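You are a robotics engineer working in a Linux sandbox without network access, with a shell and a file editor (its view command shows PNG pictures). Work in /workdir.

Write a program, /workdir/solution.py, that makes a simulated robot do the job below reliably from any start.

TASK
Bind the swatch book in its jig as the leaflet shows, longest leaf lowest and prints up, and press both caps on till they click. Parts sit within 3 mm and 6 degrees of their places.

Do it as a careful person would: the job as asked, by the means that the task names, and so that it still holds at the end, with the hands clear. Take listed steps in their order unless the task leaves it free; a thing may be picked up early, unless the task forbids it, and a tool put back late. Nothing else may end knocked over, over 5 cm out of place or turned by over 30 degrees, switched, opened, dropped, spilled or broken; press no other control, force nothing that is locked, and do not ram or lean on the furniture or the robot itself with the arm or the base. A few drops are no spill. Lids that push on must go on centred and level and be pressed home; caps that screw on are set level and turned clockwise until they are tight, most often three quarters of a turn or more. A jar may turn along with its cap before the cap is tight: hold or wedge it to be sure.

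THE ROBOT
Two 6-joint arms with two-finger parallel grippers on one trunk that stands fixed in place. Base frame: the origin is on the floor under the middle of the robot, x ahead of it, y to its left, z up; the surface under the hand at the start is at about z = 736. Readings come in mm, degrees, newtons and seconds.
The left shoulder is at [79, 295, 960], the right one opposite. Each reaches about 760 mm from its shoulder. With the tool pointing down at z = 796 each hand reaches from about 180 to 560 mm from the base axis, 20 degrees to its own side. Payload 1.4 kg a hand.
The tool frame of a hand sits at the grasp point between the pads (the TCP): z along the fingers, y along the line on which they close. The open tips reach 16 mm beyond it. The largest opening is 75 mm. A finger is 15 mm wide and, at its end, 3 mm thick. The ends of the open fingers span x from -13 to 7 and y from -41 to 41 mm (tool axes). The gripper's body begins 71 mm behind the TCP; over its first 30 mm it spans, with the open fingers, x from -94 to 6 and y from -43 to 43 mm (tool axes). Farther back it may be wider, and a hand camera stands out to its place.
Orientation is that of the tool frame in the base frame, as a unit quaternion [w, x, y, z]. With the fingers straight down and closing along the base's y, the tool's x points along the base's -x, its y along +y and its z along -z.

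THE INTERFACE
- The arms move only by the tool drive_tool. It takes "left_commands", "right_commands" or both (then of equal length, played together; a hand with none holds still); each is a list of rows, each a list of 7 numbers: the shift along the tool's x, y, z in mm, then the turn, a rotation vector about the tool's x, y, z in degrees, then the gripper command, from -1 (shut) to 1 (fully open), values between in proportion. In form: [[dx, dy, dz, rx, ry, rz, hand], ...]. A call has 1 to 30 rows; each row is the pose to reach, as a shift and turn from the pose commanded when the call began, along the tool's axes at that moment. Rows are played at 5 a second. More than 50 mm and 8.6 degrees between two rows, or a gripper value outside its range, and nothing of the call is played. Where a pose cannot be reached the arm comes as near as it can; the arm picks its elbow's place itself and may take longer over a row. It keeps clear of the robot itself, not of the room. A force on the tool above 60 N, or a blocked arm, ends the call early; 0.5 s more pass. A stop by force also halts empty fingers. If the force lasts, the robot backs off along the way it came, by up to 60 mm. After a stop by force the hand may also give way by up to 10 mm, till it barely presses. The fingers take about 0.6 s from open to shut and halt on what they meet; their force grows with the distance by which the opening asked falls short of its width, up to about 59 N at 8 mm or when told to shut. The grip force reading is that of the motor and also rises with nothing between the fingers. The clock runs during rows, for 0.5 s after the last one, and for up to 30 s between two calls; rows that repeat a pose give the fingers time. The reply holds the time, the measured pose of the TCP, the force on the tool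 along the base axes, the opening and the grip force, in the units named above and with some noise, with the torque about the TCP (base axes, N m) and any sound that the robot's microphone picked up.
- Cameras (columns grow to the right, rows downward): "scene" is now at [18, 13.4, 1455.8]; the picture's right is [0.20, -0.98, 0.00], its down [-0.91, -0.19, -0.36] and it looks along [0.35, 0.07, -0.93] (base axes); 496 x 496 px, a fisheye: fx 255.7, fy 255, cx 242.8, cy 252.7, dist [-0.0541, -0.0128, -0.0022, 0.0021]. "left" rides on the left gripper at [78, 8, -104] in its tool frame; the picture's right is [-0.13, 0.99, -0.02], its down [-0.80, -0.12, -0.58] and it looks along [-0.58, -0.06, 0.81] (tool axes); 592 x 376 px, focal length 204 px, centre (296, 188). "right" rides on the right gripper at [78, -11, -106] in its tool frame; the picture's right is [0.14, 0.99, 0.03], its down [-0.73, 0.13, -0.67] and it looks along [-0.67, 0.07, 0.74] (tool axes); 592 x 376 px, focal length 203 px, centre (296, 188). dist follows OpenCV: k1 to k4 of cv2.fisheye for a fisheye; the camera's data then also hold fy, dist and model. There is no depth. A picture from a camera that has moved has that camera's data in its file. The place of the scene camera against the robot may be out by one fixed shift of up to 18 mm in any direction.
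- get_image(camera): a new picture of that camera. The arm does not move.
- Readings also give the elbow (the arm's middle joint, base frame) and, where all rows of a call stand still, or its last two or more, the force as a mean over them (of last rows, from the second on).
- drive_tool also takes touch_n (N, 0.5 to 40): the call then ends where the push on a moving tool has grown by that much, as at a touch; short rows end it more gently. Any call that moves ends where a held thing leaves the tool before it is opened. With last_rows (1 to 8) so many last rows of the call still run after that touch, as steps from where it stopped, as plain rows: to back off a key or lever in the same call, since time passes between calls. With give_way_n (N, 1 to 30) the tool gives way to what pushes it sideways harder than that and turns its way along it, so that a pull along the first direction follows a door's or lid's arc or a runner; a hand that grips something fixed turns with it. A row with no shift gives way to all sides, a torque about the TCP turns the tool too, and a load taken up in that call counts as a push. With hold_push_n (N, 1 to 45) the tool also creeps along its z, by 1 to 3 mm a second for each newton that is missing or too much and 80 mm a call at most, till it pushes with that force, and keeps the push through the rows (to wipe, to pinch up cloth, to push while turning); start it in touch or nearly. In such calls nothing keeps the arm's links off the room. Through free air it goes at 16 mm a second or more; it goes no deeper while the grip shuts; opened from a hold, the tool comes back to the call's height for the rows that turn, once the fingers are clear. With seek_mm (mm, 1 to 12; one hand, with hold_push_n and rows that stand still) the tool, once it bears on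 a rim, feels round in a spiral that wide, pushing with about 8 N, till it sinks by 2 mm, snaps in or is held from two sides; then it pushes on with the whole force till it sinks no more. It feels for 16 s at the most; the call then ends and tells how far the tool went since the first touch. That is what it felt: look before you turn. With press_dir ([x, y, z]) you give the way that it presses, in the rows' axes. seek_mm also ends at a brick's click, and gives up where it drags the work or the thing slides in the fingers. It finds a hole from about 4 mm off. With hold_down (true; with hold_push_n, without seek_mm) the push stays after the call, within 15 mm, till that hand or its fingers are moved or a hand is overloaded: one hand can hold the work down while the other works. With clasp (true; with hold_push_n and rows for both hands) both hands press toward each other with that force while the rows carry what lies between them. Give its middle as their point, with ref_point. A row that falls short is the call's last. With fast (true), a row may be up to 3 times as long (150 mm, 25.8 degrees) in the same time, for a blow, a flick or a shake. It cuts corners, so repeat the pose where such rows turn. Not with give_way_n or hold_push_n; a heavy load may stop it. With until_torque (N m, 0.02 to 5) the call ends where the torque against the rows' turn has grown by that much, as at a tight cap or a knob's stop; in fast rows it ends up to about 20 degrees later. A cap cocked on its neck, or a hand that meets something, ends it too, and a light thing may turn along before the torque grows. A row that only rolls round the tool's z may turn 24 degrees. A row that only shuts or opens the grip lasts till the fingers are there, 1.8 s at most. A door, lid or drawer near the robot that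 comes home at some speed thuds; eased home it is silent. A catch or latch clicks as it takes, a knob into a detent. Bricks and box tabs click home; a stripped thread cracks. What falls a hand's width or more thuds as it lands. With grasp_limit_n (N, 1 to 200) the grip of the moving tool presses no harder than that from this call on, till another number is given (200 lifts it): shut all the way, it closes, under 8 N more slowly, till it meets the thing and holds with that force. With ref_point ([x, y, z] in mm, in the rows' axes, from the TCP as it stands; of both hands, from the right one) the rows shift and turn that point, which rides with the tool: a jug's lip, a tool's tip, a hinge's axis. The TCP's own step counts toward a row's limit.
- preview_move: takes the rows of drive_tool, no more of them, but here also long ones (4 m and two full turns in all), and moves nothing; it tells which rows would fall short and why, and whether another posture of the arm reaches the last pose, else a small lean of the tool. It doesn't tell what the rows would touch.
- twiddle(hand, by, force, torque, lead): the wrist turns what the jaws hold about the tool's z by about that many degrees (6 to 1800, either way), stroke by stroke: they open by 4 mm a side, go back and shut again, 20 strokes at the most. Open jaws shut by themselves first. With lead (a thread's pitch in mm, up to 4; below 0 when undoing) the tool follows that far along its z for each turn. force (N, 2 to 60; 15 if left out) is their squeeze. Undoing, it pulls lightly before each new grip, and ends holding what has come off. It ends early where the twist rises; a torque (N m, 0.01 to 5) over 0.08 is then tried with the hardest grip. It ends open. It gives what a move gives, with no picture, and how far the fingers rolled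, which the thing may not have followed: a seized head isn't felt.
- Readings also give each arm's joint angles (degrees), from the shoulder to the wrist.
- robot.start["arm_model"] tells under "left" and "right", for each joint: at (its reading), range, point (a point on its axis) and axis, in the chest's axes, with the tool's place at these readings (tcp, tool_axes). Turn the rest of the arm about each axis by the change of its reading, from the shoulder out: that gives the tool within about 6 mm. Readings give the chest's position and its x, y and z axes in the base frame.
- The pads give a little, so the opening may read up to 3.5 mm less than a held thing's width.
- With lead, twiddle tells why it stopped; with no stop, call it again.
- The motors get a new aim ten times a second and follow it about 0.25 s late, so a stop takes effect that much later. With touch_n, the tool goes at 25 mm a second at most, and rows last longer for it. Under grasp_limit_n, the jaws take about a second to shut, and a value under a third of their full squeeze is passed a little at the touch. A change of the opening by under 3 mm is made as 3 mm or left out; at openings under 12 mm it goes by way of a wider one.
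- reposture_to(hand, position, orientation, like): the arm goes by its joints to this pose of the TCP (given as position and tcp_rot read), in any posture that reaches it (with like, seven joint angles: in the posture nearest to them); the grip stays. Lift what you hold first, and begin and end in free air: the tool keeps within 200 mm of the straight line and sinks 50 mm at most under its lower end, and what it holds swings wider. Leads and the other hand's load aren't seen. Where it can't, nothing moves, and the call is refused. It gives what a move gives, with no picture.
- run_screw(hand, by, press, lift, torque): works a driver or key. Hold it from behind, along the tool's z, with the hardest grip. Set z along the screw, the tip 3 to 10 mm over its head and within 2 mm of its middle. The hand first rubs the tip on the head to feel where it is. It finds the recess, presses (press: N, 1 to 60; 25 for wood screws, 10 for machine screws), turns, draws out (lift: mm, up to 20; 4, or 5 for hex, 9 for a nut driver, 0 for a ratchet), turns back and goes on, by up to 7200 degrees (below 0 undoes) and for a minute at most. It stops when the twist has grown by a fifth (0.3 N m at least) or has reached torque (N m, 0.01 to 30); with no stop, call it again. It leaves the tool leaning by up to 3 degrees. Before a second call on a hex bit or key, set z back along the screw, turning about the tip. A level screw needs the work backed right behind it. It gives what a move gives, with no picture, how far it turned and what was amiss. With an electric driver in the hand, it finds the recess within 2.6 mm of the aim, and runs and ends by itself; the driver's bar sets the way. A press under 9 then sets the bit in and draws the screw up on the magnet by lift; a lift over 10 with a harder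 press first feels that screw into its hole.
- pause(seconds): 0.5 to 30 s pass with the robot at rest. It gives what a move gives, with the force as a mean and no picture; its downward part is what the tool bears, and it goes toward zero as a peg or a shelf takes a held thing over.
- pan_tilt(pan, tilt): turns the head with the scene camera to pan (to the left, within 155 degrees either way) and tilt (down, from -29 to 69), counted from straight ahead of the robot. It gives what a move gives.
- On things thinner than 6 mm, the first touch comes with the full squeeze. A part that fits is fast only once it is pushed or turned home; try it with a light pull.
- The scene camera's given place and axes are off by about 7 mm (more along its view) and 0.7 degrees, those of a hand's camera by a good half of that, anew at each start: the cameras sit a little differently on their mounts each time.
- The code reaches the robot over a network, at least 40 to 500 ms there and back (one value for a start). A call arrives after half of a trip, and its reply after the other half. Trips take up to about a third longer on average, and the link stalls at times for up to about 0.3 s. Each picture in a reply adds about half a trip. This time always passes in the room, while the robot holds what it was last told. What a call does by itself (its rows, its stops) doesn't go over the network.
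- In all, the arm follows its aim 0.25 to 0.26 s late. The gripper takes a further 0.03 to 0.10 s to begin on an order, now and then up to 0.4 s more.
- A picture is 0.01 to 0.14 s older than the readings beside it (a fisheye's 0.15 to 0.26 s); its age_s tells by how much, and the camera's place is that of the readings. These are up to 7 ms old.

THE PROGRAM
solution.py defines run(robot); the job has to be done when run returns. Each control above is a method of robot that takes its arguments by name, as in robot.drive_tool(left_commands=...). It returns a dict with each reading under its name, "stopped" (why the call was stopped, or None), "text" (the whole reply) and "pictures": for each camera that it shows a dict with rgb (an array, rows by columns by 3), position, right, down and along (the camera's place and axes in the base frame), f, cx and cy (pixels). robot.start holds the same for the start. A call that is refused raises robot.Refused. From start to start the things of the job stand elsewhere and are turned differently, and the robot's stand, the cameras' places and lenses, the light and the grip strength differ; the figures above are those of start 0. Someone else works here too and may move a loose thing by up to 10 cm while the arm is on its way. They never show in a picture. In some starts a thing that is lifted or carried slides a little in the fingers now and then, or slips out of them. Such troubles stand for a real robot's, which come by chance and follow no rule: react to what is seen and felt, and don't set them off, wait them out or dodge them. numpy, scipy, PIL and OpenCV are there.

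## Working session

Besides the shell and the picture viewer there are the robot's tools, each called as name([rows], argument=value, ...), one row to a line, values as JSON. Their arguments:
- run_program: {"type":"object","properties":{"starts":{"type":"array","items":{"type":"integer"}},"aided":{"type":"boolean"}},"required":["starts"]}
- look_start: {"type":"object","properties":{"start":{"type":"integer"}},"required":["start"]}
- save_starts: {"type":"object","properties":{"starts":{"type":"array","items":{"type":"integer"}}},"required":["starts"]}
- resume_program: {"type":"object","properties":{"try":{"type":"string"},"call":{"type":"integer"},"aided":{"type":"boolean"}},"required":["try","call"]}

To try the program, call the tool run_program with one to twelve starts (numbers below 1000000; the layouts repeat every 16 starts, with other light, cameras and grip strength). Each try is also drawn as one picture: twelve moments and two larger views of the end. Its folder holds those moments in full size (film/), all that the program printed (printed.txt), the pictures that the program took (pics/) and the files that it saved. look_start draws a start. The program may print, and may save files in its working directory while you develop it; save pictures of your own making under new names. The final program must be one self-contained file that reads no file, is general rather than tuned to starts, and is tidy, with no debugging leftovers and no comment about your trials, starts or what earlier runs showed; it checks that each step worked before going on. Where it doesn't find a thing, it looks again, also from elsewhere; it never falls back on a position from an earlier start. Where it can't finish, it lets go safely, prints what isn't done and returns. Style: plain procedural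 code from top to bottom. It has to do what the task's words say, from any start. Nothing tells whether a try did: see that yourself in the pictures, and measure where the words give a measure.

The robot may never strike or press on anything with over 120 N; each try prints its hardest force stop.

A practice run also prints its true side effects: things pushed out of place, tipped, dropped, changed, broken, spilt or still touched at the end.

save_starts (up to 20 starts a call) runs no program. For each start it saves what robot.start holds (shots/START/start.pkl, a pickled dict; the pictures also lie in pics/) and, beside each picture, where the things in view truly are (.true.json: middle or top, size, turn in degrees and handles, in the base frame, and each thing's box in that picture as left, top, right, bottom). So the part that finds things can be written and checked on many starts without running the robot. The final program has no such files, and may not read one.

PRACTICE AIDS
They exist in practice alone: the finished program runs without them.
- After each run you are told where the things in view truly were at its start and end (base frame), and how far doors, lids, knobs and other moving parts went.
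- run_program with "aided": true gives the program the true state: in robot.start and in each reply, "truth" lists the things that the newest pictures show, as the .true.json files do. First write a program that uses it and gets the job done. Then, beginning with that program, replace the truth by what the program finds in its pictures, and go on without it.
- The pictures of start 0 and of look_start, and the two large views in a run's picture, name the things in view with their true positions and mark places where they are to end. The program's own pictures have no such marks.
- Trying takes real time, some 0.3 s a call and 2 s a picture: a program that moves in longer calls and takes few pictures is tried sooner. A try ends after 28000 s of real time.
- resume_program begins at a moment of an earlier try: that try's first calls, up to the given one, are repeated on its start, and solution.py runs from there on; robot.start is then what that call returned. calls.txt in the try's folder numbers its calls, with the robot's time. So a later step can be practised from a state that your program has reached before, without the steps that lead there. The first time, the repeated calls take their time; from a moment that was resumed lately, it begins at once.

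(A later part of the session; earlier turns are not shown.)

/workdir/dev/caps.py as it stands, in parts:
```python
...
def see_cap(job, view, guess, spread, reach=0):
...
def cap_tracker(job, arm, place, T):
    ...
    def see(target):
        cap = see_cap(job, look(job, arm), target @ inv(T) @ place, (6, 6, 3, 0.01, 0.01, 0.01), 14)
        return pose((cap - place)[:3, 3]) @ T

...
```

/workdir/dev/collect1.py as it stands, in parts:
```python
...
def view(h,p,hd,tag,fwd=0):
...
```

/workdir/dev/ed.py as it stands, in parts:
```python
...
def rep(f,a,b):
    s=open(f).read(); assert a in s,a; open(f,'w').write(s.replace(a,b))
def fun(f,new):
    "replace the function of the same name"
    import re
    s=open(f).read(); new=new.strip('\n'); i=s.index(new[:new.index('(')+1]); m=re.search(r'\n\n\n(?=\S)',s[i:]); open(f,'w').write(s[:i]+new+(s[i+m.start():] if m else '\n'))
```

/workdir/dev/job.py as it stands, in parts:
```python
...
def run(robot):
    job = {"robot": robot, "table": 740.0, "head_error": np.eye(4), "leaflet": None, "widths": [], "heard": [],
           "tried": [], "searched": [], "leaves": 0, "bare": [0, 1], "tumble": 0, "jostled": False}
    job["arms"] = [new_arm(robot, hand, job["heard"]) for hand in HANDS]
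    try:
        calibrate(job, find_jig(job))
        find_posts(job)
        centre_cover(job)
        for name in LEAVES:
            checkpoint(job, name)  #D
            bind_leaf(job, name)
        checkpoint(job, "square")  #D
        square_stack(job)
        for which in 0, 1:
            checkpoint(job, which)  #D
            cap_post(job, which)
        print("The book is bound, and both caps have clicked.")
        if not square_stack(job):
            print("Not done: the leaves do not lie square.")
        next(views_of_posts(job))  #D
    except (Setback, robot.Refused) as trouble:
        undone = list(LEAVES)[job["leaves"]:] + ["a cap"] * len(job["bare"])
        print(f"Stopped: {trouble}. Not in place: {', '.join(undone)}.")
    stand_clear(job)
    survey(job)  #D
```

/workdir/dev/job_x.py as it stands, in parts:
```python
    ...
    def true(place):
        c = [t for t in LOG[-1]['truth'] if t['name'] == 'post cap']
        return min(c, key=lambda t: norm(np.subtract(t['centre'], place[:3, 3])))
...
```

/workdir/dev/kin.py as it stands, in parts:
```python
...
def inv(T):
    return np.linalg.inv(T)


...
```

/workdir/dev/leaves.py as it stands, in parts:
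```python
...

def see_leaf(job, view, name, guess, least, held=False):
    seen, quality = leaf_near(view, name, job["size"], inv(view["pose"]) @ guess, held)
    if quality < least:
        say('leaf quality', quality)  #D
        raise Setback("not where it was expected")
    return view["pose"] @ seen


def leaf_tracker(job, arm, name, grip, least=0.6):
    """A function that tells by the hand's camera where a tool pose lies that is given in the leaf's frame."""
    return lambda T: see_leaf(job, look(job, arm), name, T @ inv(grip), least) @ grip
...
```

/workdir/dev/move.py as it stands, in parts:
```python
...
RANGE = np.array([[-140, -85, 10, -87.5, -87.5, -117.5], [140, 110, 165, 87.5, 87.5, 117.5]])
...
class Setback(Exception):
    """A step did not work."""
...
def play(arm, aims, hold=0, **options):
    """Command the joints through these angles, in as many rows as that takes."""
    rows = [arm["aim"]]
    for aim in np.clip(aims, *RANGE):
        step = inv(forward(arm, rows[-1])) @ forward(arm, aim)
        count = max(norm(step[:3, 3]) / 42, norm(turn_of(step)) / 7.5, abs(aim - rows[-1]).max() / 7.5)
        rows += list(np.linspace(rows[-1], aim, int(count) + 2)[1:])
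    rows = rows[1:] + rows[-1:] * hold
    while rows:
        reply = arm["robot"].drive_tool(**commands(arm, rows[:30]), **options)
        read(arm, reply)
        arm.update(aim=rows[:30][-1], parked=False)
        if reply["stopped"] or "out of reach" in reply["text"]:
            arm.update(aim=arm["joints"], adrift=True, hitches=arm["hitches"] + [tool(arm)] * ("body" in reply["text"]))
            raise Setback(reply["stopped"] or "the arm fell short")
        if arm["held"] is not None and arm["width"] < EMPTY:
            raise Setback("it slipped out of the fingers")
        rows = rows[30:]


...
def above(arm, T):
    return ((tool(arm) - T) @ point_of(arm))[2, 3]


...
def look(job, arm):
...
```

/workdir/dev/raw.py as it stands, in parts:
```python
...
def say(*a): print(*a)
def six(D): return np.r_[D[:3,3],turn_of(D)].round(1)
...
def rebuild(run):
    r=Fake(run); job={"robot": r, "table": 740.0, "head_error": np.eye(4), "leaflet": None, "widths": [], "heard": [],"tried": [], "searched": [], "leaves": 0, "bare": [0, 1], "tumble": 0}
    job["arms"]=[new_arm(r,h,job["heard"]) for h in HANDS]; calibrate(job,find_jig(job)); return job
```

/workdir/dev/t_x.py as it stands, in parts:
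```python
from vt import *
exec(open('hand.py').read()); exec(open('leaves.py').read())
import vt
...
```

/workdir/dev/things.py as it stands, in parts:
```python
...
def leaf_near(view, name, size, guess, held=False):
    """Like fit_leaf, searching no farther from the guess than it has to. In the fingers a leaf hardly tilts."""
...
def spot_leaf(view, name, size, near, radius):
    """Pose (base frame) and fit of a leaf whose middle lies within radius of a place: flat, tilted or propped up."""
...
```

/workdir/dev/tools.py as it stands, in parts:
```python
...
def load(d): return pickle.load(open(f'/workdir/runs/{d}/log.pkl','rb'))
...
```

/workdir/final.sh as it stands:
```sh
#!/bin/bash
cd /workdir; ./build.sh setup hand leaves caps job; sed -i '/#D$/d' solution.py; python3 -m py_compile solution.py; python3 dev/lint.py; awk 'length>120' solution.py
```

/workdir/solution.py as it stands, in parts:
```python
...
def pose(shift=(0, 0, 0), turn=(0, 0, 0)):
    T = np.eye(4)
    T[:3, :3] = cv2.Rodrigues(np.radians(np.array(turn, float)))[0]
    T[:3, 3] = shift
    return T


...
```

View /workdir/runs/071_start3038/film.png

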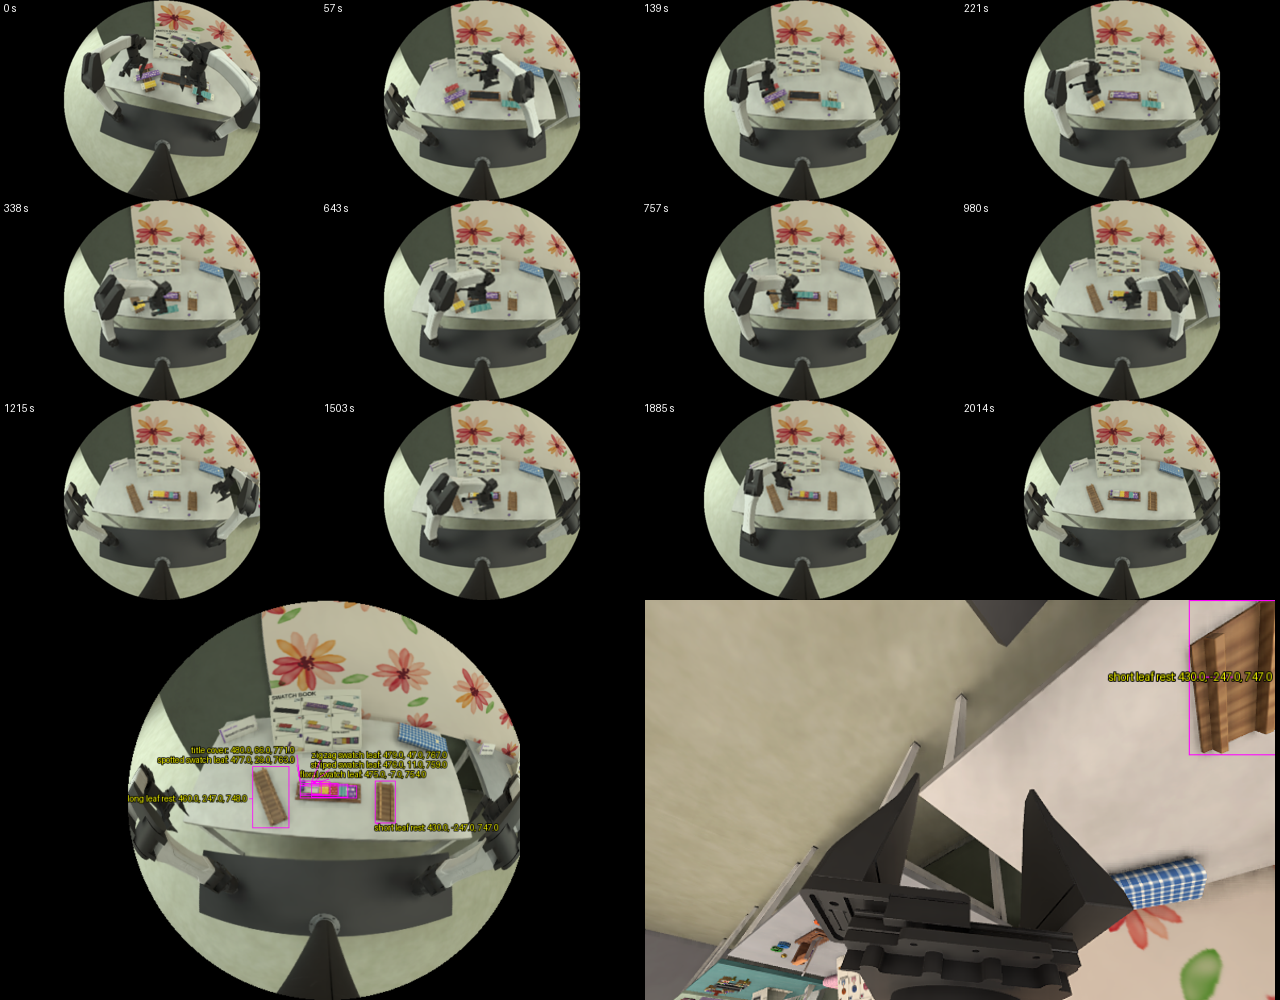

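```bash
cd /workdir; cat > /tmp/s.py <<'E'
import cv2,numpy as np,sys
d='/workdir/runs/071_start3038/pics/'
fs=['161_right','173_left','183_right','194_left','299_left','306_left','469_right','476_left','484_right','491_left','639_left','646_left']
ims=[]
for f in fs:
    im=cv2.imread(d+f+'.png'); im=cv2.resize(im,(474,301)); cv2.putText(im,f,(3,14),0,0.5,(0,255,255),1); ims.append(im)
cv2.imwrite('/workdir/pics/a.png',np.vstack([np.hstack(ims[i:i+3]) for i in range(0,len(ims),3)]))
E
python3 /tmp/s.py
```

```text
(no output)
```

View /workdir/pics/a.png

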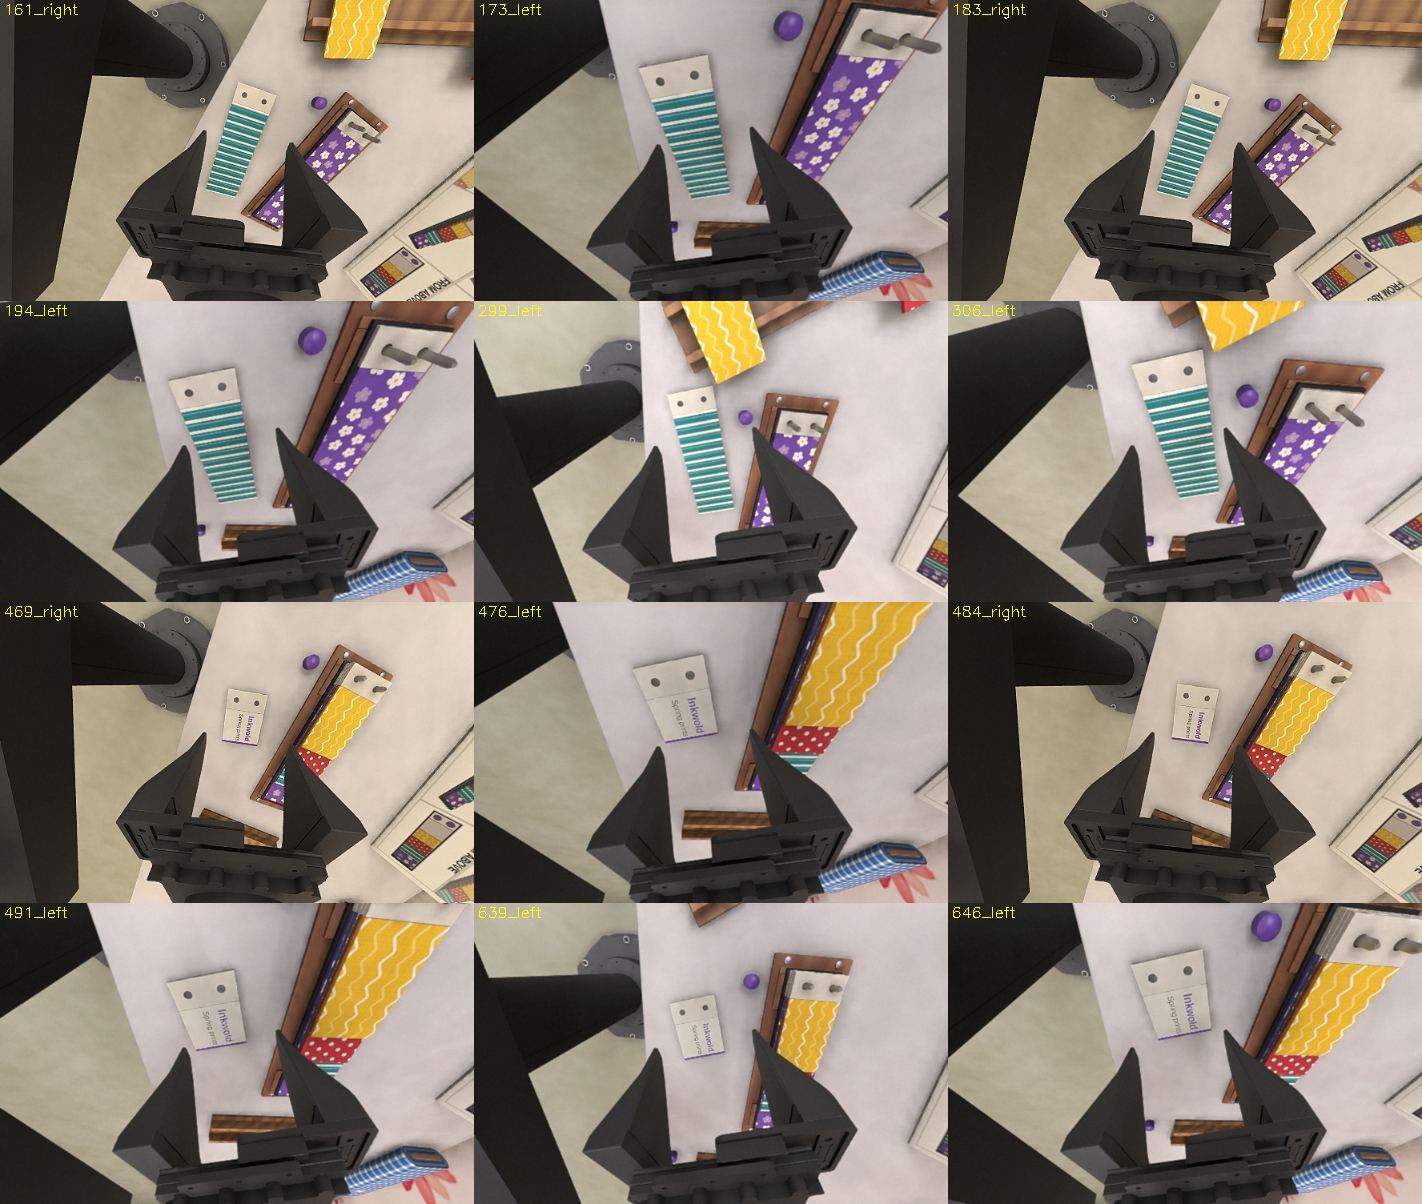

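```bash
cd /workdir/dev; cat > /tmp/e.py <<'E'
from raw import *
job=rebuild('071_start3038'); job['size']=1.06; r=job['robot']
L,R=job['arms']
for name,pairs in ('striped leaf',[(161,173),(183,194),(287,299),(299,306)]),('title cover',[(469,476),(484,491),(627,639),(639,646)]):
    for pr in pairs:
        out=[]
        for n in pr:
            r.n=n-1; arm=L if 'left' in r.fs[n] else R; arm['width']=72
            v=look(job,arm)
            p,q=spot_leaf(v,name,1.06,(360,0,job['table']+4),70); out.append(p)
            print(name,n,arm['hand'],six(p),round(q,2),v['joints'].round())
        print('  diff',six(inv(out[0])@out[1]), 'near', leaf_near(v,name,1.06,inv(v['pose'])@out[0])[1])
print(job['table'],six(job['jig']))
E
PYTHONPATH=$PYTHONPATH:. python3 /tmp/e.py
```

```text
jig view right 0.9482758620689655
jig view right 0.9375
jig view right 0.8290598290598291
jig view right 1.0
mount [ 0.13 -2.94 -0.67]
jig view left 0.8947368421052632
jig view left 0.9761904761904762
jig view left 0.9607843137254902
jig view left 0.9901960784313726
mount [ 2.25  0.34 -1.91]
calib [ 0.16  0.1   0.4   4.26 -0.7   1.1   0.81 -0.52 -0.29  0.25  0.38 -1.67 -7.7  -3.44 -9.18  0.05] 0.6210601811279768
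striped leaf 161 right [326.3  56.5 747.7   1.2  -0.9 101.7] 0.99 [ 38.  31.  98.  48. -15. 109.]
striped leaf 173 left [313.2  50.7 744.7  -0.1  -0.3 101. ] 0.91 [-48.  41.  90.  42.   3.  29.]
  diff [-3.1 13.9 -3.  -0.3  1.2 -0.7] near 0.25
striped leaf 183 right [326.9  55.7 747.3   0.8  -1.2 101.5] 0.96 [ 38.  30. 100.  46. -14. 110.]
striped leaf 194 left [313.1  50.8 744.8  -0.2  -0.4 101.1] 0.91 [-47.  39.  93.  40.   3.  30.]
  diff [-2.2 14.5 -2.4 -0.   1.1 -0.4] near 0.1980392156862745
striped leaf 287 right [356.3  67.4 747.7  -0.3   0.2 102.2] 0.88 [ 29.  45.  89.  44.   0. -10.]
striped leaf 299 left [326.8 112.  744.4   1.1  -0.5 102.7] 0.96 [-44.  42.  78.  68.  -8.  32.]
  diff [49.8 19.4 -3.1  0.2 -1.3  0.5] near 0.26190476190476186
striped leaf 299 left [326.8 112.  744.4   1.1  -0.5 102.7] 0.96 [-44.  42.  78.  68.  -8.  32.]
striped leaf 306 left [328.2 109.1 743.9  -0.   -0.6 102.9] 0.99 [-43.  34. 102.  36.   3.  34.]
  diff [-3.1 -0.7 -0.4 -0.6  0.7  0.2] near 0.988235294117647
title cover 469 right [351.4  19.8 746.   -0.    0.2 101.1] 1.0 [ 32.  28. 102.  45. -14. 114.]
title cover 476 left [335.5  15.1 744.4  -1.    0.2 101. ] 1.0 [-48.  49.  75.  47.   4.  29.]
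  diff [-1.6 16.4 -1.6 -0.6  0.6 -0.1] near 0.22688172043010751
title cover 484 right [349.5  21.2 744.7   0.1   0.5 101.5] 1.0 [ 32.  28. 104.  44. -14. 114.]
title cover 491 left [335.4  15.1 744.1  -0.9   0.2 100.9] 0.98 [-48.  46.  79.  46.   4.  29.]
  diff [-3.1 15.  -0.7 -0.8  0.5 -0.5] near 0.2935308325509439
title cover 627 right [351.3  23.6 747.    0.5   0.1 101.4] 0.94 [35. 46. 87. 44. -1. 26.]
title cover 639 left [326.8  59.3 744.   -0.7   0.6 101.7] 1.0 [-48.  49.  66.  74.  -7.  28.]
  diff [39.8 16.9 -3.4 -0.3  1.1  0.3] near 0.12204301075268817
title cover 639 left [326.8  59.3 744.   -0.7   0.6 101.7] 1.0 [-48.  49.  66.  74.  -7.  28.]
title cover 646 left [328.3  55.8 743.7  -0.9   0.3 102. ] 0.98 [-48.  39.  93.  39.   4.  30.]
  diff [-3.8 -0.7 -0.3 -0.3 -0.1  0.3] near 1.0
746.1504236860752 [473.1  -8.7 752.2   0.    0.   86.4]
```

```bash
cd /workdir/dev; cat > /tmp/p.py <<'E'
from ed import *
rep('move.py','for aim in np.clip(aims, *RANGE):','for aim in np.clip(np.reshape(aims, (-1, 6)), *RANGE):')
fun('leaves.py','''
def see_leaf(job, view, name, guess, least, held=False):
    """Pose of a leaf near a guess. That may stem from the other arm, so a loose leaf is sought to its sides, too."""
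    for aside, enough in [(0, least)] + [(15, 0.75), (-15, 0.75)] * (not held):
        seen, quality = leaf_near(view, name, job["size"], inv(view["pose"]) @ guess @ pose((0, aside, 0)), held)
        if quality >= enough:
            return view["pose"] @ seen
        say('leaf quality', aside, quality)  #D
    raise Setback("not where it was expected")
''')
rep('caps.py','''        cap = see_cap(job, look(job, arm), target @ inv(T) @ place, (6, 6, 3, 0.01, 0.01, 0.01), 14)
''','''        reach = max(14, 0.6 * above(arm, target))
        cap = see_cap(job, look(job, arm), target @ inv(T) @ place, (6, 6, 3, 0.01, 0.01, 0.01), reach)
''')
rep('job.py','''    except (Setback, robot.Refused) as trouble:
        undone''','''    except Exception as trouble:  # whatever it was, the hands still have to let go
        undone''')
E
PYTHONPATH=$PYTHONPATH:. python3 /tmp/p.py; cat > /tmp/e.py <<'E'
from raw import *
job=rebuild('071_start3038'); job['size']=1.06; r=job['robot']
L,R=job['arms']
for name,pairs in ('striped leaf',[(161,173),(183,194),(240,248),(256,264)]),('title cover',[(469,476),(484,491),(524,531),(538,546),(581,589),(596,603)]):
    for a,b in pairs:
        r.n=a-1; R['width']=75; v=look(job,R); p,q=spot_leaf(v,name,1.06,(360,0,job['table']+4),70)
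        r.n=b-1; L['width']=72; v=look(job,L)
        print(name,b,six(inv(p)@see_leaf(job,v,name,p,0.6)),v['q'])
E
PYTHONPATH=$PYTHONPATH:. python3 /tmp/e.py | tail -32; cd ..; ./final.sh; wc -l solution.py
```

```text
jig view right 0.9482758620689655
jig view right 0.9375
jig view right 0.8290598290598291
jig view right 1.0
mount [ 0.13 -2.94 -0.67]
jig view left 0.8947368421052632
jig view left 0.9761904761904762
jig view left 0.9607843137254902
jig view left 0.9901960784313726
mount [ 2.25  0.34 -1.91]
calib [ 0.16  0.1   0.4   4.26 -0.7   1.1   0.81 -0.52 -0.29  0.25  0.38 -1.67 -7.7  -3.44 -9.18  0.05] 0.6210601811279768
leaf quality 0 0.25
striped leaf 173 [-3.1 13.9 -2.8 -0.3  1.2 -0.7] 0.9176470588235295
leaf quality 0 0.1980392156862745
striped leaf 194 [-2.1 14.4 -2.2 -0.1  1.  -0.4] 0.9176470588235295
leaf quality 0 0.1980392156862745
striped leaf 248 [-0.3 16.2 -4.6 -0.7  1.1 -0.1] 0.8941176470588235
leaf quality 0 0.46583333333333327
striped leaf 264 [-2.4 14.1 -3.8 -0.4  1.2 -0.6] 0.8823529411764706
leaf quality 0 0.22688172043010751
title cover 476 [-1.6 16.4 -1.6 -0.6  0.6 -0.1] 1.0
leaf quality 0 0.22688172043010751
title cover 491 [-3.1 15.  -0.8 -0.7  0.5 -0.5] 0.9806451612903226
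leaf quality 0 0.2935308325509439
title cover 531 [-2.6 14.3 -0.5 -0.4  0.3 -0.5] 1.0
leaf quality 0 0.20483870967741935
title cover 546 [-3.9 15.6 -1.   0.4 -1.8 -0.9] 0.9612903225806452
leaf quality 0 0.24354838709677418
title cover 589 [-3.3 14.9 -0.7 -0.7  0.6 -0.4] 0.9612903225806452
leaf quality 0 0.22688172043010751
title cover 603 [-3.6 15.5 -0.6 -0.7  0.7 -0.4] 0.9612903225806452
unused set()
long [] 1964 lines
1963 solution.py
```

run_program(starts=[3033,3041,3042,3043,3044,3045,3046,3047,3048,3049,3050,3051])

```text
start 3033: the program ran to its end; ended at 1294 s after 939 calls; force stops 0; side effects: none; picture: runs/073_start3033/film.png
truly, at the start (base frame, mm): floral swatch leaf middle [360.0, 281.0, 754.0], turned -57.0 degrees; striped swatch leaf middle [311.0, -235.0, 751.0], turned 85.0 degrees; spotted swatch leaf middle [430.0, 328.0, 754.0], turned -57.0 degrees; zigzag swatch leaf middle [290.0, 235.0, 754.0], turned -57.0 degrees; title cover middle [400.0, -227.0, 751.0], turned 83.0 degrees; post cap middle [373.0, -375.0, 738.0], turned -60.0 degrees; post cap middle [324.0, -109.0, 738.0], turned 158.0 degrees; long leaf rest middle [360.0, 281.0, 741.0], turned -57.0 degrees; short leaf rest middle [360.0, -219.0, 740.0], turned -103.0 degrees; back cover middle [402.0, 30.0, 754.0], turned -85.0 degrees; leaflet middle [694.0, 113.0, 855.0], turned -76.0 degrees
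truly, at the end (base frame, mm): floral swatch leaf middle [402.0, 32.0, 744.0], turned -85.0 degrees; striped swatch leaf middle [400.0, 50.0, 748.0], turned -85.0 degrees; spotted swatch leaf middle [399.0, 67.0, 752.0], turned -85.0 degrees; zigzag swatch leaf middle [398.0, 85.0, 756.0], turned -85.0 degrees; title cover middle [396.0, 102.0, 760.0], turned -85.0 degrees; post cap middle [408.0, 128.0, 770.0], turned -119.0 degrees; post cap middle [380.0, 125.0, 770.0], turned 98.0 degrees; long leaf rest middle [360.0, 281.0, 741.0], turned -57.0 degrees; short leaf rest middle [361.0, -227.0, 740.0], turned -102.0 degrees
cap: the arm fell short
The book is bound, and both caps have clicked.

start 3041: the program ran to its end; ended at 1319 s after 647 calls; force stops 0; side effects: none; picture: runs/073_start3041/film.png
truly, at the start (base frame, mm): floral swatch leaf middle [445.0, 367.0, 772.0], turned -82.0 degrees; striped swatch leaf middle [531.0, -214.0, 771.0], turned 94.0 degrees; spotted swatch leaf middle [536.0, 379.0, 772.0], turned -82.0 degrees; zigzag swatch leaf middle [354.0, 354.0, 772.0], turned -82.0 degrees; title cover middle [616.0, -205.0, 771.0], turned 96.0 degrees; post cap middle [529.0, 51.0, 755.0], turned 79.0 degrees; post cap middle [348.0, -33.0, 755.0], turned -95.0 degrees; long leaf rest middle [445.0, 367.0, 759.0], turned -82.0 degrees; back cover middle [465.0, 84.0, 770.0], turned -85.0 degrees; short leaf rest middle [574.0, -211.0, 759.0], turned -86.0 degrees
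truly, at the end (base frame, mm): floral swatch leaf middle [464.0, 87.0, 761.0], turned -85.0 degrees; striped swatch leaf middle [463.0, 103.0, 765.0], turned -85.0 degrees; spotted swatch leaf middle [461.0, 120.0, 769.0], turned -85.0 degrees; zigzag swatch leaf middle [460.0, 137.0, 772.0], turned -85.0 degrees; title cover middle [458.0, 153.0, 776.0], turned -85.0 degrees; long leaf rest middle [448.0, 367.0, 759.0], turned -82.0 degrees
title cover: the fingers did not get into place
The book is bound, and both caps have clicked.

start 3042: the program ran to its end; ended at 1347 s after 1179 calls; force stops 0; side effects: none; picture: runs/073_start3042/film.png
truly, at the start (base frame, mm): floral swatch leaf middle [289.0, 464.0, 757.0], turned -73.0 degrees; striped swatch leaf middle [372.0, -198.0, 759.0], turned 75.0 degrees; spotted swatch leaf middle [375.0, 490.0, 754.0], turned -72.0 degrees; zigzag swatch leaf middle [202.0, 438.0, 750.0], turned -75.0 degrees; title cover middle [465.0, -223.0, 759.0], turned 68.0 degrees; post cap middle [443.0, 72.0, 744.0], turned -15.0 degrees; post cap middle [281.0, 13.0, 744.0], turned 123.0 degrees; short leaf rest middle [417.0, -210.0, 747.0], turned -105.0 degrees; long leaf rest middle [346.0, 455.0, 746.0], turned -108.0 degrees; back cover middle [371.0, 123.0, 760.0], turned -83.0 degrees
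truly, at the end (base frame, mm): floral swatch leaf middle [369.0, 126.0, 750.0], turned -84.0 degrees; striped swatch leaf middle [368.0, 143.0, 754.0], turned -84.0 degrees; spotted swatch leaf middle [366.0, 161.0, 758.0], turned -84.0 degrees; zigzag swatch leaf middle [363.0, 178.0, 762.0], turned -84.0 degrees; title cover middle [362.0, 195.0, 766.0], turned -84.0 degrees; long leaf rest middle [349.0, 453.0, 746.0], turned -108.0 degrees; short leaf rest middle [416.0, -210.0, 747.0], turned -105.0 degrees; back cover middle [371.0, 123.0, 760.0], turned -83.0 degrees
zigzag leaf: stopped in row 5 (left hand): the held thing left the tool; the commanded pose is now the measured one
title cover: not where it was expected
The book is bound, and both caps have clicked.

start 3043: the program ran to its end; ended at 1359 s after 779 calls; force stops 0; side effects: none; picture: runs/073_start3043/film.png
truly, at the start (base frame, mm): floral swatch leaf middle [348.0, 452.0, 769.0], turned -90.0 degrees; striped swatch leaf middle [431.0, -168.0, 766.0], turned 96.0 degrees; spotted swatch leaf middle [441.0, 451.0, 769.0], turned -90.0 degrees; zigzag swatch leaf middle [255.0, 456.0, 769.0], turned -112.0 degrees; title cover middle [507.0, -180.0, 766.0], turned 77.0 degrees; post cap middle [336.0, -68.0, 752.0], turned -131.0 degrees; post cap middle [501.0, -87.0, 752.0], turned 106.0 degrees; back cover middle [415.0, 135.0, 768.0], turned -83.0 degrees; long leaf rest middle [348.0, 452.0, 756.0], turned -90.0 degrees; short leaf rest middle [466.0, -172.0, 755.0], turned -103.0 degrees
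truly, at the end (base frame, mm): floral swatch leaf middle [414.0, 137.0, 758.0], turned -84.0 degrees; striped swatch leaf middle [412.0, 153.0, 762.0], turned -84.0 degrees; spotted swatch leaf middle [410.0, 170.0, 766.0], turned -84.0 degrees; zigzag swatch leaf middle [409.0, 186.0, 770.0], turned -83.0 degrees; title cover middle [406.0, 203.0, 774.0], turned -84.0 degrees; long leaf rest middle [347.0, 452.0, 756.0], turned -90.0 degrees
cap: not where it was expected
The book is bound, and both caps have clicked.

start 3044: the program ran to its end; ended at 1497 s after 622 calls; force stops 0; side effects: none; picture: runs/073_start3044/film.png
truly, at the start (base frame, mm): floral swatch leaf middle [495.0, 236.0, 767.0], turned -95.0 degrees; striped swatch leaf middle [393.0, -297.0, 768.0], turned 93.0 degrees; spotted swatch leaf middle [590.0, 228.0, 767.0], turned -95.0 degrees; zigzag swatch leaf middle [394.0, 226.0, 767.0], turned -91.0 degrees; title cover middle [482.0, -295.0, 768.0], turned -87.0 degrees; post cap middle [417.0, -444.0, 752.0], turned 65.0 degrees; post cap middle [551.0, -132.0, 752.0], turned -157.0 degrees; short leaf rest middle [439.0, -295.0, 755.0], turned -87.0 degrees; long leaf rest middle [495.0, 236.0, 755.0], turned -95.0 degrees
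truly, at the end (base frame, mm): floral swatch leaf middle [488.0, -4.0, 762.0], turned -91.0 degrees; striped swatch leaf middle [489.0, 13.0, 766.0], turned -91.0 degrees; spotted swatch leaf middle [489.0, 31.0, 770.0], turned -90.0 degrees; zigzag swatch leaf middle [489.0, 50.0, 774.0], turned -91.0 degrees; title cover middle [490.0, 67.0, 778.0], turned -90.0 degrees; post cap middle [475.0, 93.0, 788.0], turned -86.0 degrees; post cap middle [504.0, 92.0, 788.0], turned -108.0 degrees; short leaf rest middle [439.0, -295.0, 755.0], turned -87.0 degrees; long leaf rest middle [495.0, 236.0, 755.0], turned -95.0 degrees
The book is bound, and both caps have clicked.

start 3045: the program ran to its end; ended at 1422 s after 898 calls; force stops 0; side effects: none; picture: runs/073_start3045/film.png
truly, at the start (base frame, mm): floral swatch leaf middle [328.0, 395.0, 759.0], turned -92.0 degrees; striped swatch leaf middle [291.0, -244.0, 758.0], turned 78.0 degrees; spotted swatch leaf middle [424.0, 392.0, 759.0], turned -92.0 degrees; zigzag swatch leaf middle [234.0, 398.0, 759.0], turned -110.0 degrees; title cover middle [374.0, -262.0, 758.0], turned 90.0 degrees; post cap middle [619.0, -208.0, 743.0], turned -4.0 degrees; post cap middle [529.0, 33.0, 743.0], turned -134.0 degrees; back cover middle [390.0, 52.0, 759.0], turned -85.0 degrees; short leaf rest middle [334.0, -253.0, 746.0], turned -102.0 degrees; long leaf rest middle [328.0, 395.0, 747.0], turned -92.0 degrees; leaflet middle [685.0, 116.0, 870.0], turned -90.0 degrees
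truly, at the end (base frame, mm): floral swatch leaf middle [389.0, 54.0, 749.0], turned -85.0 degrees; striped swatch leaf middle [387.0, 72.0, 753.0], turned -85.0 degrees; spotted swatch leaf middle [386.0, 90.0, 757.0], turned -85.0 degrees; zigzag swatch leaf middle [384.0, 107.0, 761.0], turned -85.0 degrees; title cover middle [382.0, 124.0, 765.0], turned -86.0 degrees; post cap middle [366.0, 147.0, 775.0], turned 116.0 degrees; long leaf rest middle [332.0, 393.0, 747.0], turned -91.0 degrees; short leaf rest middle [328.0, -254.0, 746.0], turned -102.0 degrees
striped leaf: not where it was expected
The book is bound, and both caps have clicked.

start 3046: the program ran to its end; ended at 1134 s after 604 calls; force stops 0; side effects: none; picture: runs/073_start3046/film.png
truly, at the start (base frame, mm): floral swatch leaf middle [433.0, 346.0, 755.0], turned -106.0 degrees; striped swatch leaf middle [360.0, -192.0, 755.0], turned 97.0 degrees; spotted swatch leaf middle [519.0, 321.0, 755.0], turned -106.0 degrees; zigzag swatch leaf middle [336.0, 392.0, 755.0], turned -121.0 degrees; title cover middle [471.0, -172.0, 755.0], turned -88.0 degrees; post cap middle [398.0, -63.0, 741.0], turned -162.0 degrees; post cap middle [493.0, -291.0, 741.0], turned -6.0 degrees; long leaf rest middle [433.0, 346.0, 743.0], turned -106.0 degrees; short leaf rest middle [423.0, -173.0, 743.0], turned -85.0 degrees
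truly, at the end (base frame, mm): floral swatch leaf middle [451.0, 69.0, 747.0], turned -85.0 degrees; striped swatch leaf middle [448.0, 87.0, 751.0], turned -85.0 degrees; spotted swatch leaf middle [448.0, 104.0, 755.0], turned -84.0 degrees; zigzag swatch leaf middle [446.0, 122.0, 759.0], turned -84.0 degrees; title cover middle [443.0, 139.0, 762.0], turned -85.0 degrees; long leaf rest middle [428.0, 347.0, 743.0], turned -106.0 degrees; short leaf rest middle [423.0, -173.0, 743.0], turned -85.0 degrees
The book is bound, and both caps have clicked.

start 3047: the program ran to its end; ended at 1303 s after 544 calls; force stops 0; side effects: none; picture: runs/073_start3047/film.png
truly, at the start (base frame, mm): floral swatch leaf middle [390.0, 205.0, 753.0], turned -84.0 degrees; striped swatch leaf middle [365.0, -394.0, 754.0], turned 124.0 degrees; spotted swatch leaf middle [476.0, 214.0, 753.0], turned -84.0 degrees; zigzag swatch leaf middle [327.0, 161.0, 753.0], turned -75.0 degrees; title cover middle [451.0, -346.0, 754.0], turned 125.0 degrees; post cap middle [361.0, -201.0, 739.0], turned -78.0 degrees; long leaf rest middle [408.0, 185.0, 741.0], turned -74.0 degrees; back cover middle [433.0, -65.0, 754.0], turned -87.0 degrees; short leaf rest middle [414.0, -375.0, 742.0], turned -54.0 degrees
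truly, at the end (base frame, mm): floral swatch leaf middle [432.0, -62.0, 745.0], turned -87.0 degrees; striped swatch leaf middle [431.0, -46.0, 748.0], turned -87.0 degrees; spotted swatch leaf middle [430.0, -29.0, 752.0], turned -87.0 degrees; zigzag swatch leaf middle [430.0, -13.0, 756.0], turned -87.0 degrees; title cover middle [429.0, 3.0, 759.0], turned -87.0 degrees; post cap middle [414.0, 26.0, 769.0], turned -150.0 degrees; post cap middle [440.0, 27.0, 769.0], turned 143.0 degrees; short leaf rest middle [417.0, -370.0, 742.0], turned -54.0 degrees; long leaf rest middle [412.0, 186.0, 741.0], turned -75.0 degrees
The book is bound, and both caps have clicked.

start 3048: the program ran to its end; ended at 1386 s after 639 calls; force stops 0; side effects: none; picture: runs/073_start3048/film.png
truly, at the start (base frame, mm): floral swatch leaf middle [493.0, 255.0, 761.0], turned -102.0 degrees; striped swatch leaf middle [477.0, -331.0, 760.0], turned 72.0 degrees; spotted swatch leaf middle [577.0, 237.0, 761.0], turned -102.0 degrees; zigzag swatch leaf middle [409.0, 274.0, 761.0], turned -102.0 degrees; title cover middle [556.0, -381.0, 760.0], turned -131.0 degrees; post cap middle [582.0, -497.0, 745.0], turned -155.0 degrees; post cap middle [548.0, -194.0, 745.0], turned -3.0 degrees; back cover middle [471.0, -61.0, 760.0], turned -88.0 degrees; long leaf rest middle [493.0, 255.0, 748.0], turned -102.0 degrees; short leaf rest middle [519.0, -355.0, 748.0], turned -126.0 degrees
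truly, at the end (base frame, mm): floral swatch leaf middle [470.0, -58.0, 751.0], turned -89.0 degrees; striped swatch leaf middle [470.0, -41.0, 755.0], turned -89.0 degrees; spotted swatch leaf middle [470.0, -24.0, 758.0], turned -89.0 degrees; zigzag swatch leaf middle [470.0, -7.0, 762.0], turned -88.0 degrees; title cover middle [470.0, 10.0, 766.0], turned -88.0 degrees; post cap middle [482.0, 34.0, 776.0], turned -95.0 degrees; post cap middle [455.0, 33.0, 776.0], turned 8.0 degrees; short leaf rest middle [513.0, -354.0, 748.0], turned -128.0 degrees; long leaf rest middle [493.0, 255.0, 748.0], turned -102.0 degrees
The book is bound, and both caps have clicked.

start 3049: the program ran to its end; ended at 1414 s after 1263 calls; force stops 0; side effects: none; picture: runs/073_start3049/film.png
truly, at the start (base frame, mm): floral swatch leaf middle [360.0, 281.0, 754.0], turned -57.0 degrees; striped swatch leaf middle [311.0, -235.0, 751.0], turned 85.0 degrees; spotted swatch leaf middle [430.0, 328.0, 754.0], turned -57.0 degrees; zigzag swatch leaf middle [290.0, 235.0, 754.0], turned -57.0 degrees; title cover middle [400.0, -227.0, 751.0], turned 83.0 degrees; post cap middle [373.0, -375.0, 738.0], turned -60.0 degrees; post cap middle [324.0, -109.0, 738.0], turned 158.0 degrees; long leaf rest middle [360.0, 281.0, 741.0], turned -57.0 degrees; back cover middle [402.0, 30.0, 754.0], turned -85.0 degrees; short leaf rest middle [360.0, -219.0, 740.0], turned -103.0 degrees; leaflet middle [694.0, 113.0, 855.0], turned -76.0 degrees
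truly, at the end (base frame, mm): floral swatch leaf middle [401.0, 32.0, 744.0], turned -85.0 degrees; striped swatch leaf middle [399.0, 50.0, 748.0], turned -86.0 degrees; spotted swatch leaf middle [398.0, 67.0, 752.0], turned -85.0 degrees; zigzag swatch leaf middle [397.0, 84.0, 756.0], turned -86.0 degrees; title cover middle [395.0, 102.0, 760.0], turned -85.0 degrees; post cap middle [408.0, 128.0, 770.0], turned -30.0 degrees; post cap middle [380.0, 125.0, 770.0], turned 139.0 degrees; long leaf rest middle [360.0, 281.0, 741.0], turned -57.0 degrees; short leaf rest middle [358.0, -228.0, 740.0], turned -102.0 degrees
cap: the arm fell short
cap: not where it was expected
The book is bound, and both caps have clicked.

start 3050: the program ran to its end; ended at 1117 s after 663 calls; force stops 0; side effects: none; picture: runs/073_start3050/film.png
truly, at the start (base frame, mm): floral swatch leaf middle [404.0, 260.0, 763.0], turned -105.0 degrees; striped swatch leaf middle [267.0, -261.0, 760.0], turned 75.0 degrees; spotted swatch leaf middle [489.0, 237.0, 763.0], turned -105.0 degrees; zigzag swatch leaf middle [315.0, 298.0, 763.0], turned -115.0 degrees; title cover middle [357.0, -260.0, 760.0], turned 86.0 degrees; post cap middle [446.0, -360.0, 747.0], turned -155.0 degrees; post cap middle [528.0, -385.0, 747.0], turned 172.0 degrees; short leaf rest middle [312.0, -248.0, 749.0], turned -106.0 degrees; back cover middle [386.0, -25.0, 763.0], turned -96.0 degrees; long leaf rest middle [404.0, 260.0, 750.0], turned -105.0 degrees; leaflet middle [683.0, 14.0, 878.0], turned -104.0 degrees
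truly, at the end (base frame, mm): floral swatch leaf middle [386.0, -23.0, 753.0], turned -96.0 degrees; striped swatch leaf middle [388.0, -5.0, 757.0], turned -96.0 degrees; spotted swatch leaf middle [390.0, 13.0, 761.0], turned -96.0 degrees; zigzag swatch leaf middle [392.0, 30.0, 765.0], turned -96.0 degrees; title cover middle [393.0, 47.0, 769.0], turned -97.0 degrees; post cap middle [382.0, 73.0, 778.0], turned 167.0 degrees; post cap middle [410.0, 70.0, 778.0], turned -137.0 degrees; short leaf rest middle [294.0, -260.0, 749.0], turned -104.0 degrees; long leaf rest middle [415.0, 257.0, 750.0], turned -106.0 degrees
The book is bound, and both caps have clicked.

start 3051: the program ran to its end; ended at 1364 s after 603 calls; force stops 0; side effects: none; picture: runs/073_start3051/film.png
truly, at the start (base frame, mm): floral swatch leaf middle [490.0, 263.0, 771.0], turned -67.0 degrees; striped swatch leaf middle [450.0, -300.0, 771.0], turned 111.0 degrees; spotted swatch leaf middle [572.0, 298.0, 771.0], turned -67.0 degrees; zigzag swatch leaf middle [394.0, 239.0, 771.0], turned -80.0 degrees; title cover middle [539.0, -267.0, 771.0], turned -56.0 degrees; post cap middle [351.0, 10.0, 756.0], turned -2.0 degrees; post cap middle [754.0, -247.0, 756.0], turned 69.0 degrees; short leaf rest middle [494.0, -284.0, 759.0], turned -69.0 degrees; long leaf rest middle [490.0, 263.0, 759.0], turned -67.0 degrees
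truly, at the end (base frame, mm): floral swatch leaf middle [486.0, 4.0, 766.0], turned -95.0 degrees; striped swatch leaf middle [487.0, 22.0, 770.0], turned -96.0 degrees; spotted swatch leaf middle [489.0, 41.0, 774.0], turned -96.0 degrees; zigzag swatch leaf middle [491.0, 59.0, 779.0], turned -95.0 degrees; title cover middle [492.0, 77.0, 783.0], turned -95.0 degrees; post cap middle [480.0, 104.0, 793.0], turned -22.0 degrees; short leaf rest middle [499.0, -280.0, 759.0], turned -69.0 degrees; long leaf rest middle [494.0, 264.0, 759.0], turned -67.0 degrees
floral leaf: the jig is not where it was expected
cap: out of reach
cap: out of reach
cap: out of reach
cap: out of reach
cap: out of reach
cap: out of reach
cap: out of reach
cap: out of reach
cap: out of reach
cap: out of reach
cap: out of reach
cap: out of reach
cap: out of reach
cap: out of reach
cap: out of reach
cap: out of reach
cap: out of reach
cap: out of reach
Stopped: a cap could not be pressed on. Not in place: a cap.
```

```bash
cd /workdir; ls runs/073_start3051/pics/*.png | sed 's/.*\///; s/.png//' | sort -n | tail -30 | tr '\n' ' '; tail -50 runs/073_start3051/calls.txt | tr '\n' ';'; python3 - <<'E'
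import json,glob,numpy as np
rows=[]
for f in glob.glob('/workdir/shots/*/pics/000_scene.true.json'):
    s=int(f.split('/')[3]); 
    for t in json.load(open(f))['things']:
        if t['name']=='post cap':
            x,y,z=t['centre']; rows.append((s%16,s,x,y,z,round(min(np.hypot(x-79,y-295),np.hypot(x-79,y+295)))))
seen=set()
for r in sorted(rows):
    if (r[0],r[2],r[3]) not in seen: seen.add((r[0],r[2],r[3])); print(r)
E
```

```text
560_left 565_left 569_left 577_left 580_left 582_left 586_left 589_left 592_left 595_left 610_left 615_scene 618_right 620_right 622_right 624_right 626_right 628_right 630_right 632_right 634_right 636_right 639_right 641_right 643_right 645_right 647_right 649_right 651_right 653_right 554 1214.2 s drive_tool;555 1217.0 s drive_tool;556 1219.7 s drive_tool;557 1219.9 s get_image;558 1226.8 s drive_tool;559 1233.5 s drive_tool;560 1236.0 s drive_tool;561 1237.0 s drive_tool;562 1237.2 s get_image;563 1244.1 s drive_tool;564 1250.1 s drive_tool;565 1250.3 s get_image;566 1256.3 s drive_tool;567 1256.5 s get_image;568 1262.7 s drive_tool;569 1262.9 s get_image;570 1268.0 s drive_tool;571 1268.2 s get_image;572 1273.0 s drive_tool;573 1273.2 s get_image;574 1278.2 s drive_tool;575 1278.4 s get_image;576 1283.8 s drive_tool;577 1284.1 s get_image;578 1289.5 s drive_tool;579 1289.7 s get_image;580 1295.5 s drive_tool;581 1295.7 s get_image;582 1300.5 s drive_tool;583 1300.7 s get_image;584 1306.2 s drive_tool;585 1306.4 s get_image;586 1311.8 s drive_tool;587 1312.0 s get_image;588 1317.7 s drive_tool;589 1317.9 s get_image;590 1323.3 s drive_tool;591 1323.5 s get_image;592 1329.0 s drive_tool;593 1329.2 s get_image;594 1334.8 s drive_tool;595 1335.0 s get_image;596 1340.1 s drive_tool;597 1340.3 s get_image;598 1345.1 s drive_tool;599 1345.3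 s get_image;600 1352.5 s drive_tool;601 1359.2 s drive_tool;602 1363.2 s drive_tool;603 1364.1 s drive_tool;(0, 0, 290.0, -21.0, 744.0, 346)
(0, 0, 566.0, -248.0, 744.0, 489)
(1, 1, 348.0, -33.0, 755.0, 376)
(1, 1, 529.0, 51.0, 755.0, 512)
(2, 2, 281.0, 13.0, 744.0, 347)
(2, 2, 443.0, 72.0, 744.0, 427)
(3, 3, 336.0, -68.0, 752.0, 343)
(3, 3, 501.0, -87.0, 752.0, 470)
(4, 4, 417.0, -444.0, 752.0, 369)
(4, 4, 551.0, -132.0, 752.0, 499)
(5, 5, 529.0, 33.0, 743.0, 521)
(5, 5, 619.0, -208.0, 743.0, 547)
(6, 6, 398.0, -63.0, 741.0, 394)
(6, 6, 493.0, -291.0, 741.0, 414)
(7, 7, 361.0, -201.0, 739.0, 297)
(7, 7, 610.0, -286.0, 739.0, 531)
(8, 8, 548.0, -194.0, 745.0, 480)
(8, 8, 582.0, -497.0, 745.0, 542)
(9, 9, 324.0, -109.0, 738.0, 308)
(9, 9, 373.0, -375.0, 738.0, 305)
(10, 10, 446.0, -360.0, 747.0, 373)
(10, 10, 528.0, -385.0, 747.0, 458)
(11, 11, 351.0, 10.0, 756.0, 394)
(11, 11, 754.0, -247.0, 756.0, 677)
(12, 12, 464.0, -374.0, 751.0, 393)
(12, 12, 485.0, -107.0, 751.0, 447)
(13, 13, 524.0, -201.0, 752.0, 455)
(13, 13, 578.0, -81.0, 752.0, 543)
(14, 14, 304.0, -202.0, 744.0, 243)
(14, 14, 412.0, 95.0, 744.0, 388)
(15, 15, 389.0, -105.0, 741.0, 364)
(15, 15, 598.0, -326.0, 741.0, 520)
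```

save_starts(starts=[3051,3049,3045,3043,3042])

```text
shots/3051: start.pkl, pics/000_scene.true.json, pics/000_right.true.json, pics/000_left.true.json
shots/3049: start.pkl, pics/000_scene.true.json, pics/000_right.true.json, pics/000_left.true.json
shots/3045: start.pkl, pics/000_scene.true.json, pics/000_right.true.json, pics/000_left.true.json
shots/3043: start.pkl, pics/000_scene.true.json, pics/000_right.true.json, pics/000_left.true.json
shots/3042: start.pkl, pics/000_scene.true.json, pics/000_right.true.json, pics/000_left.true.json
```

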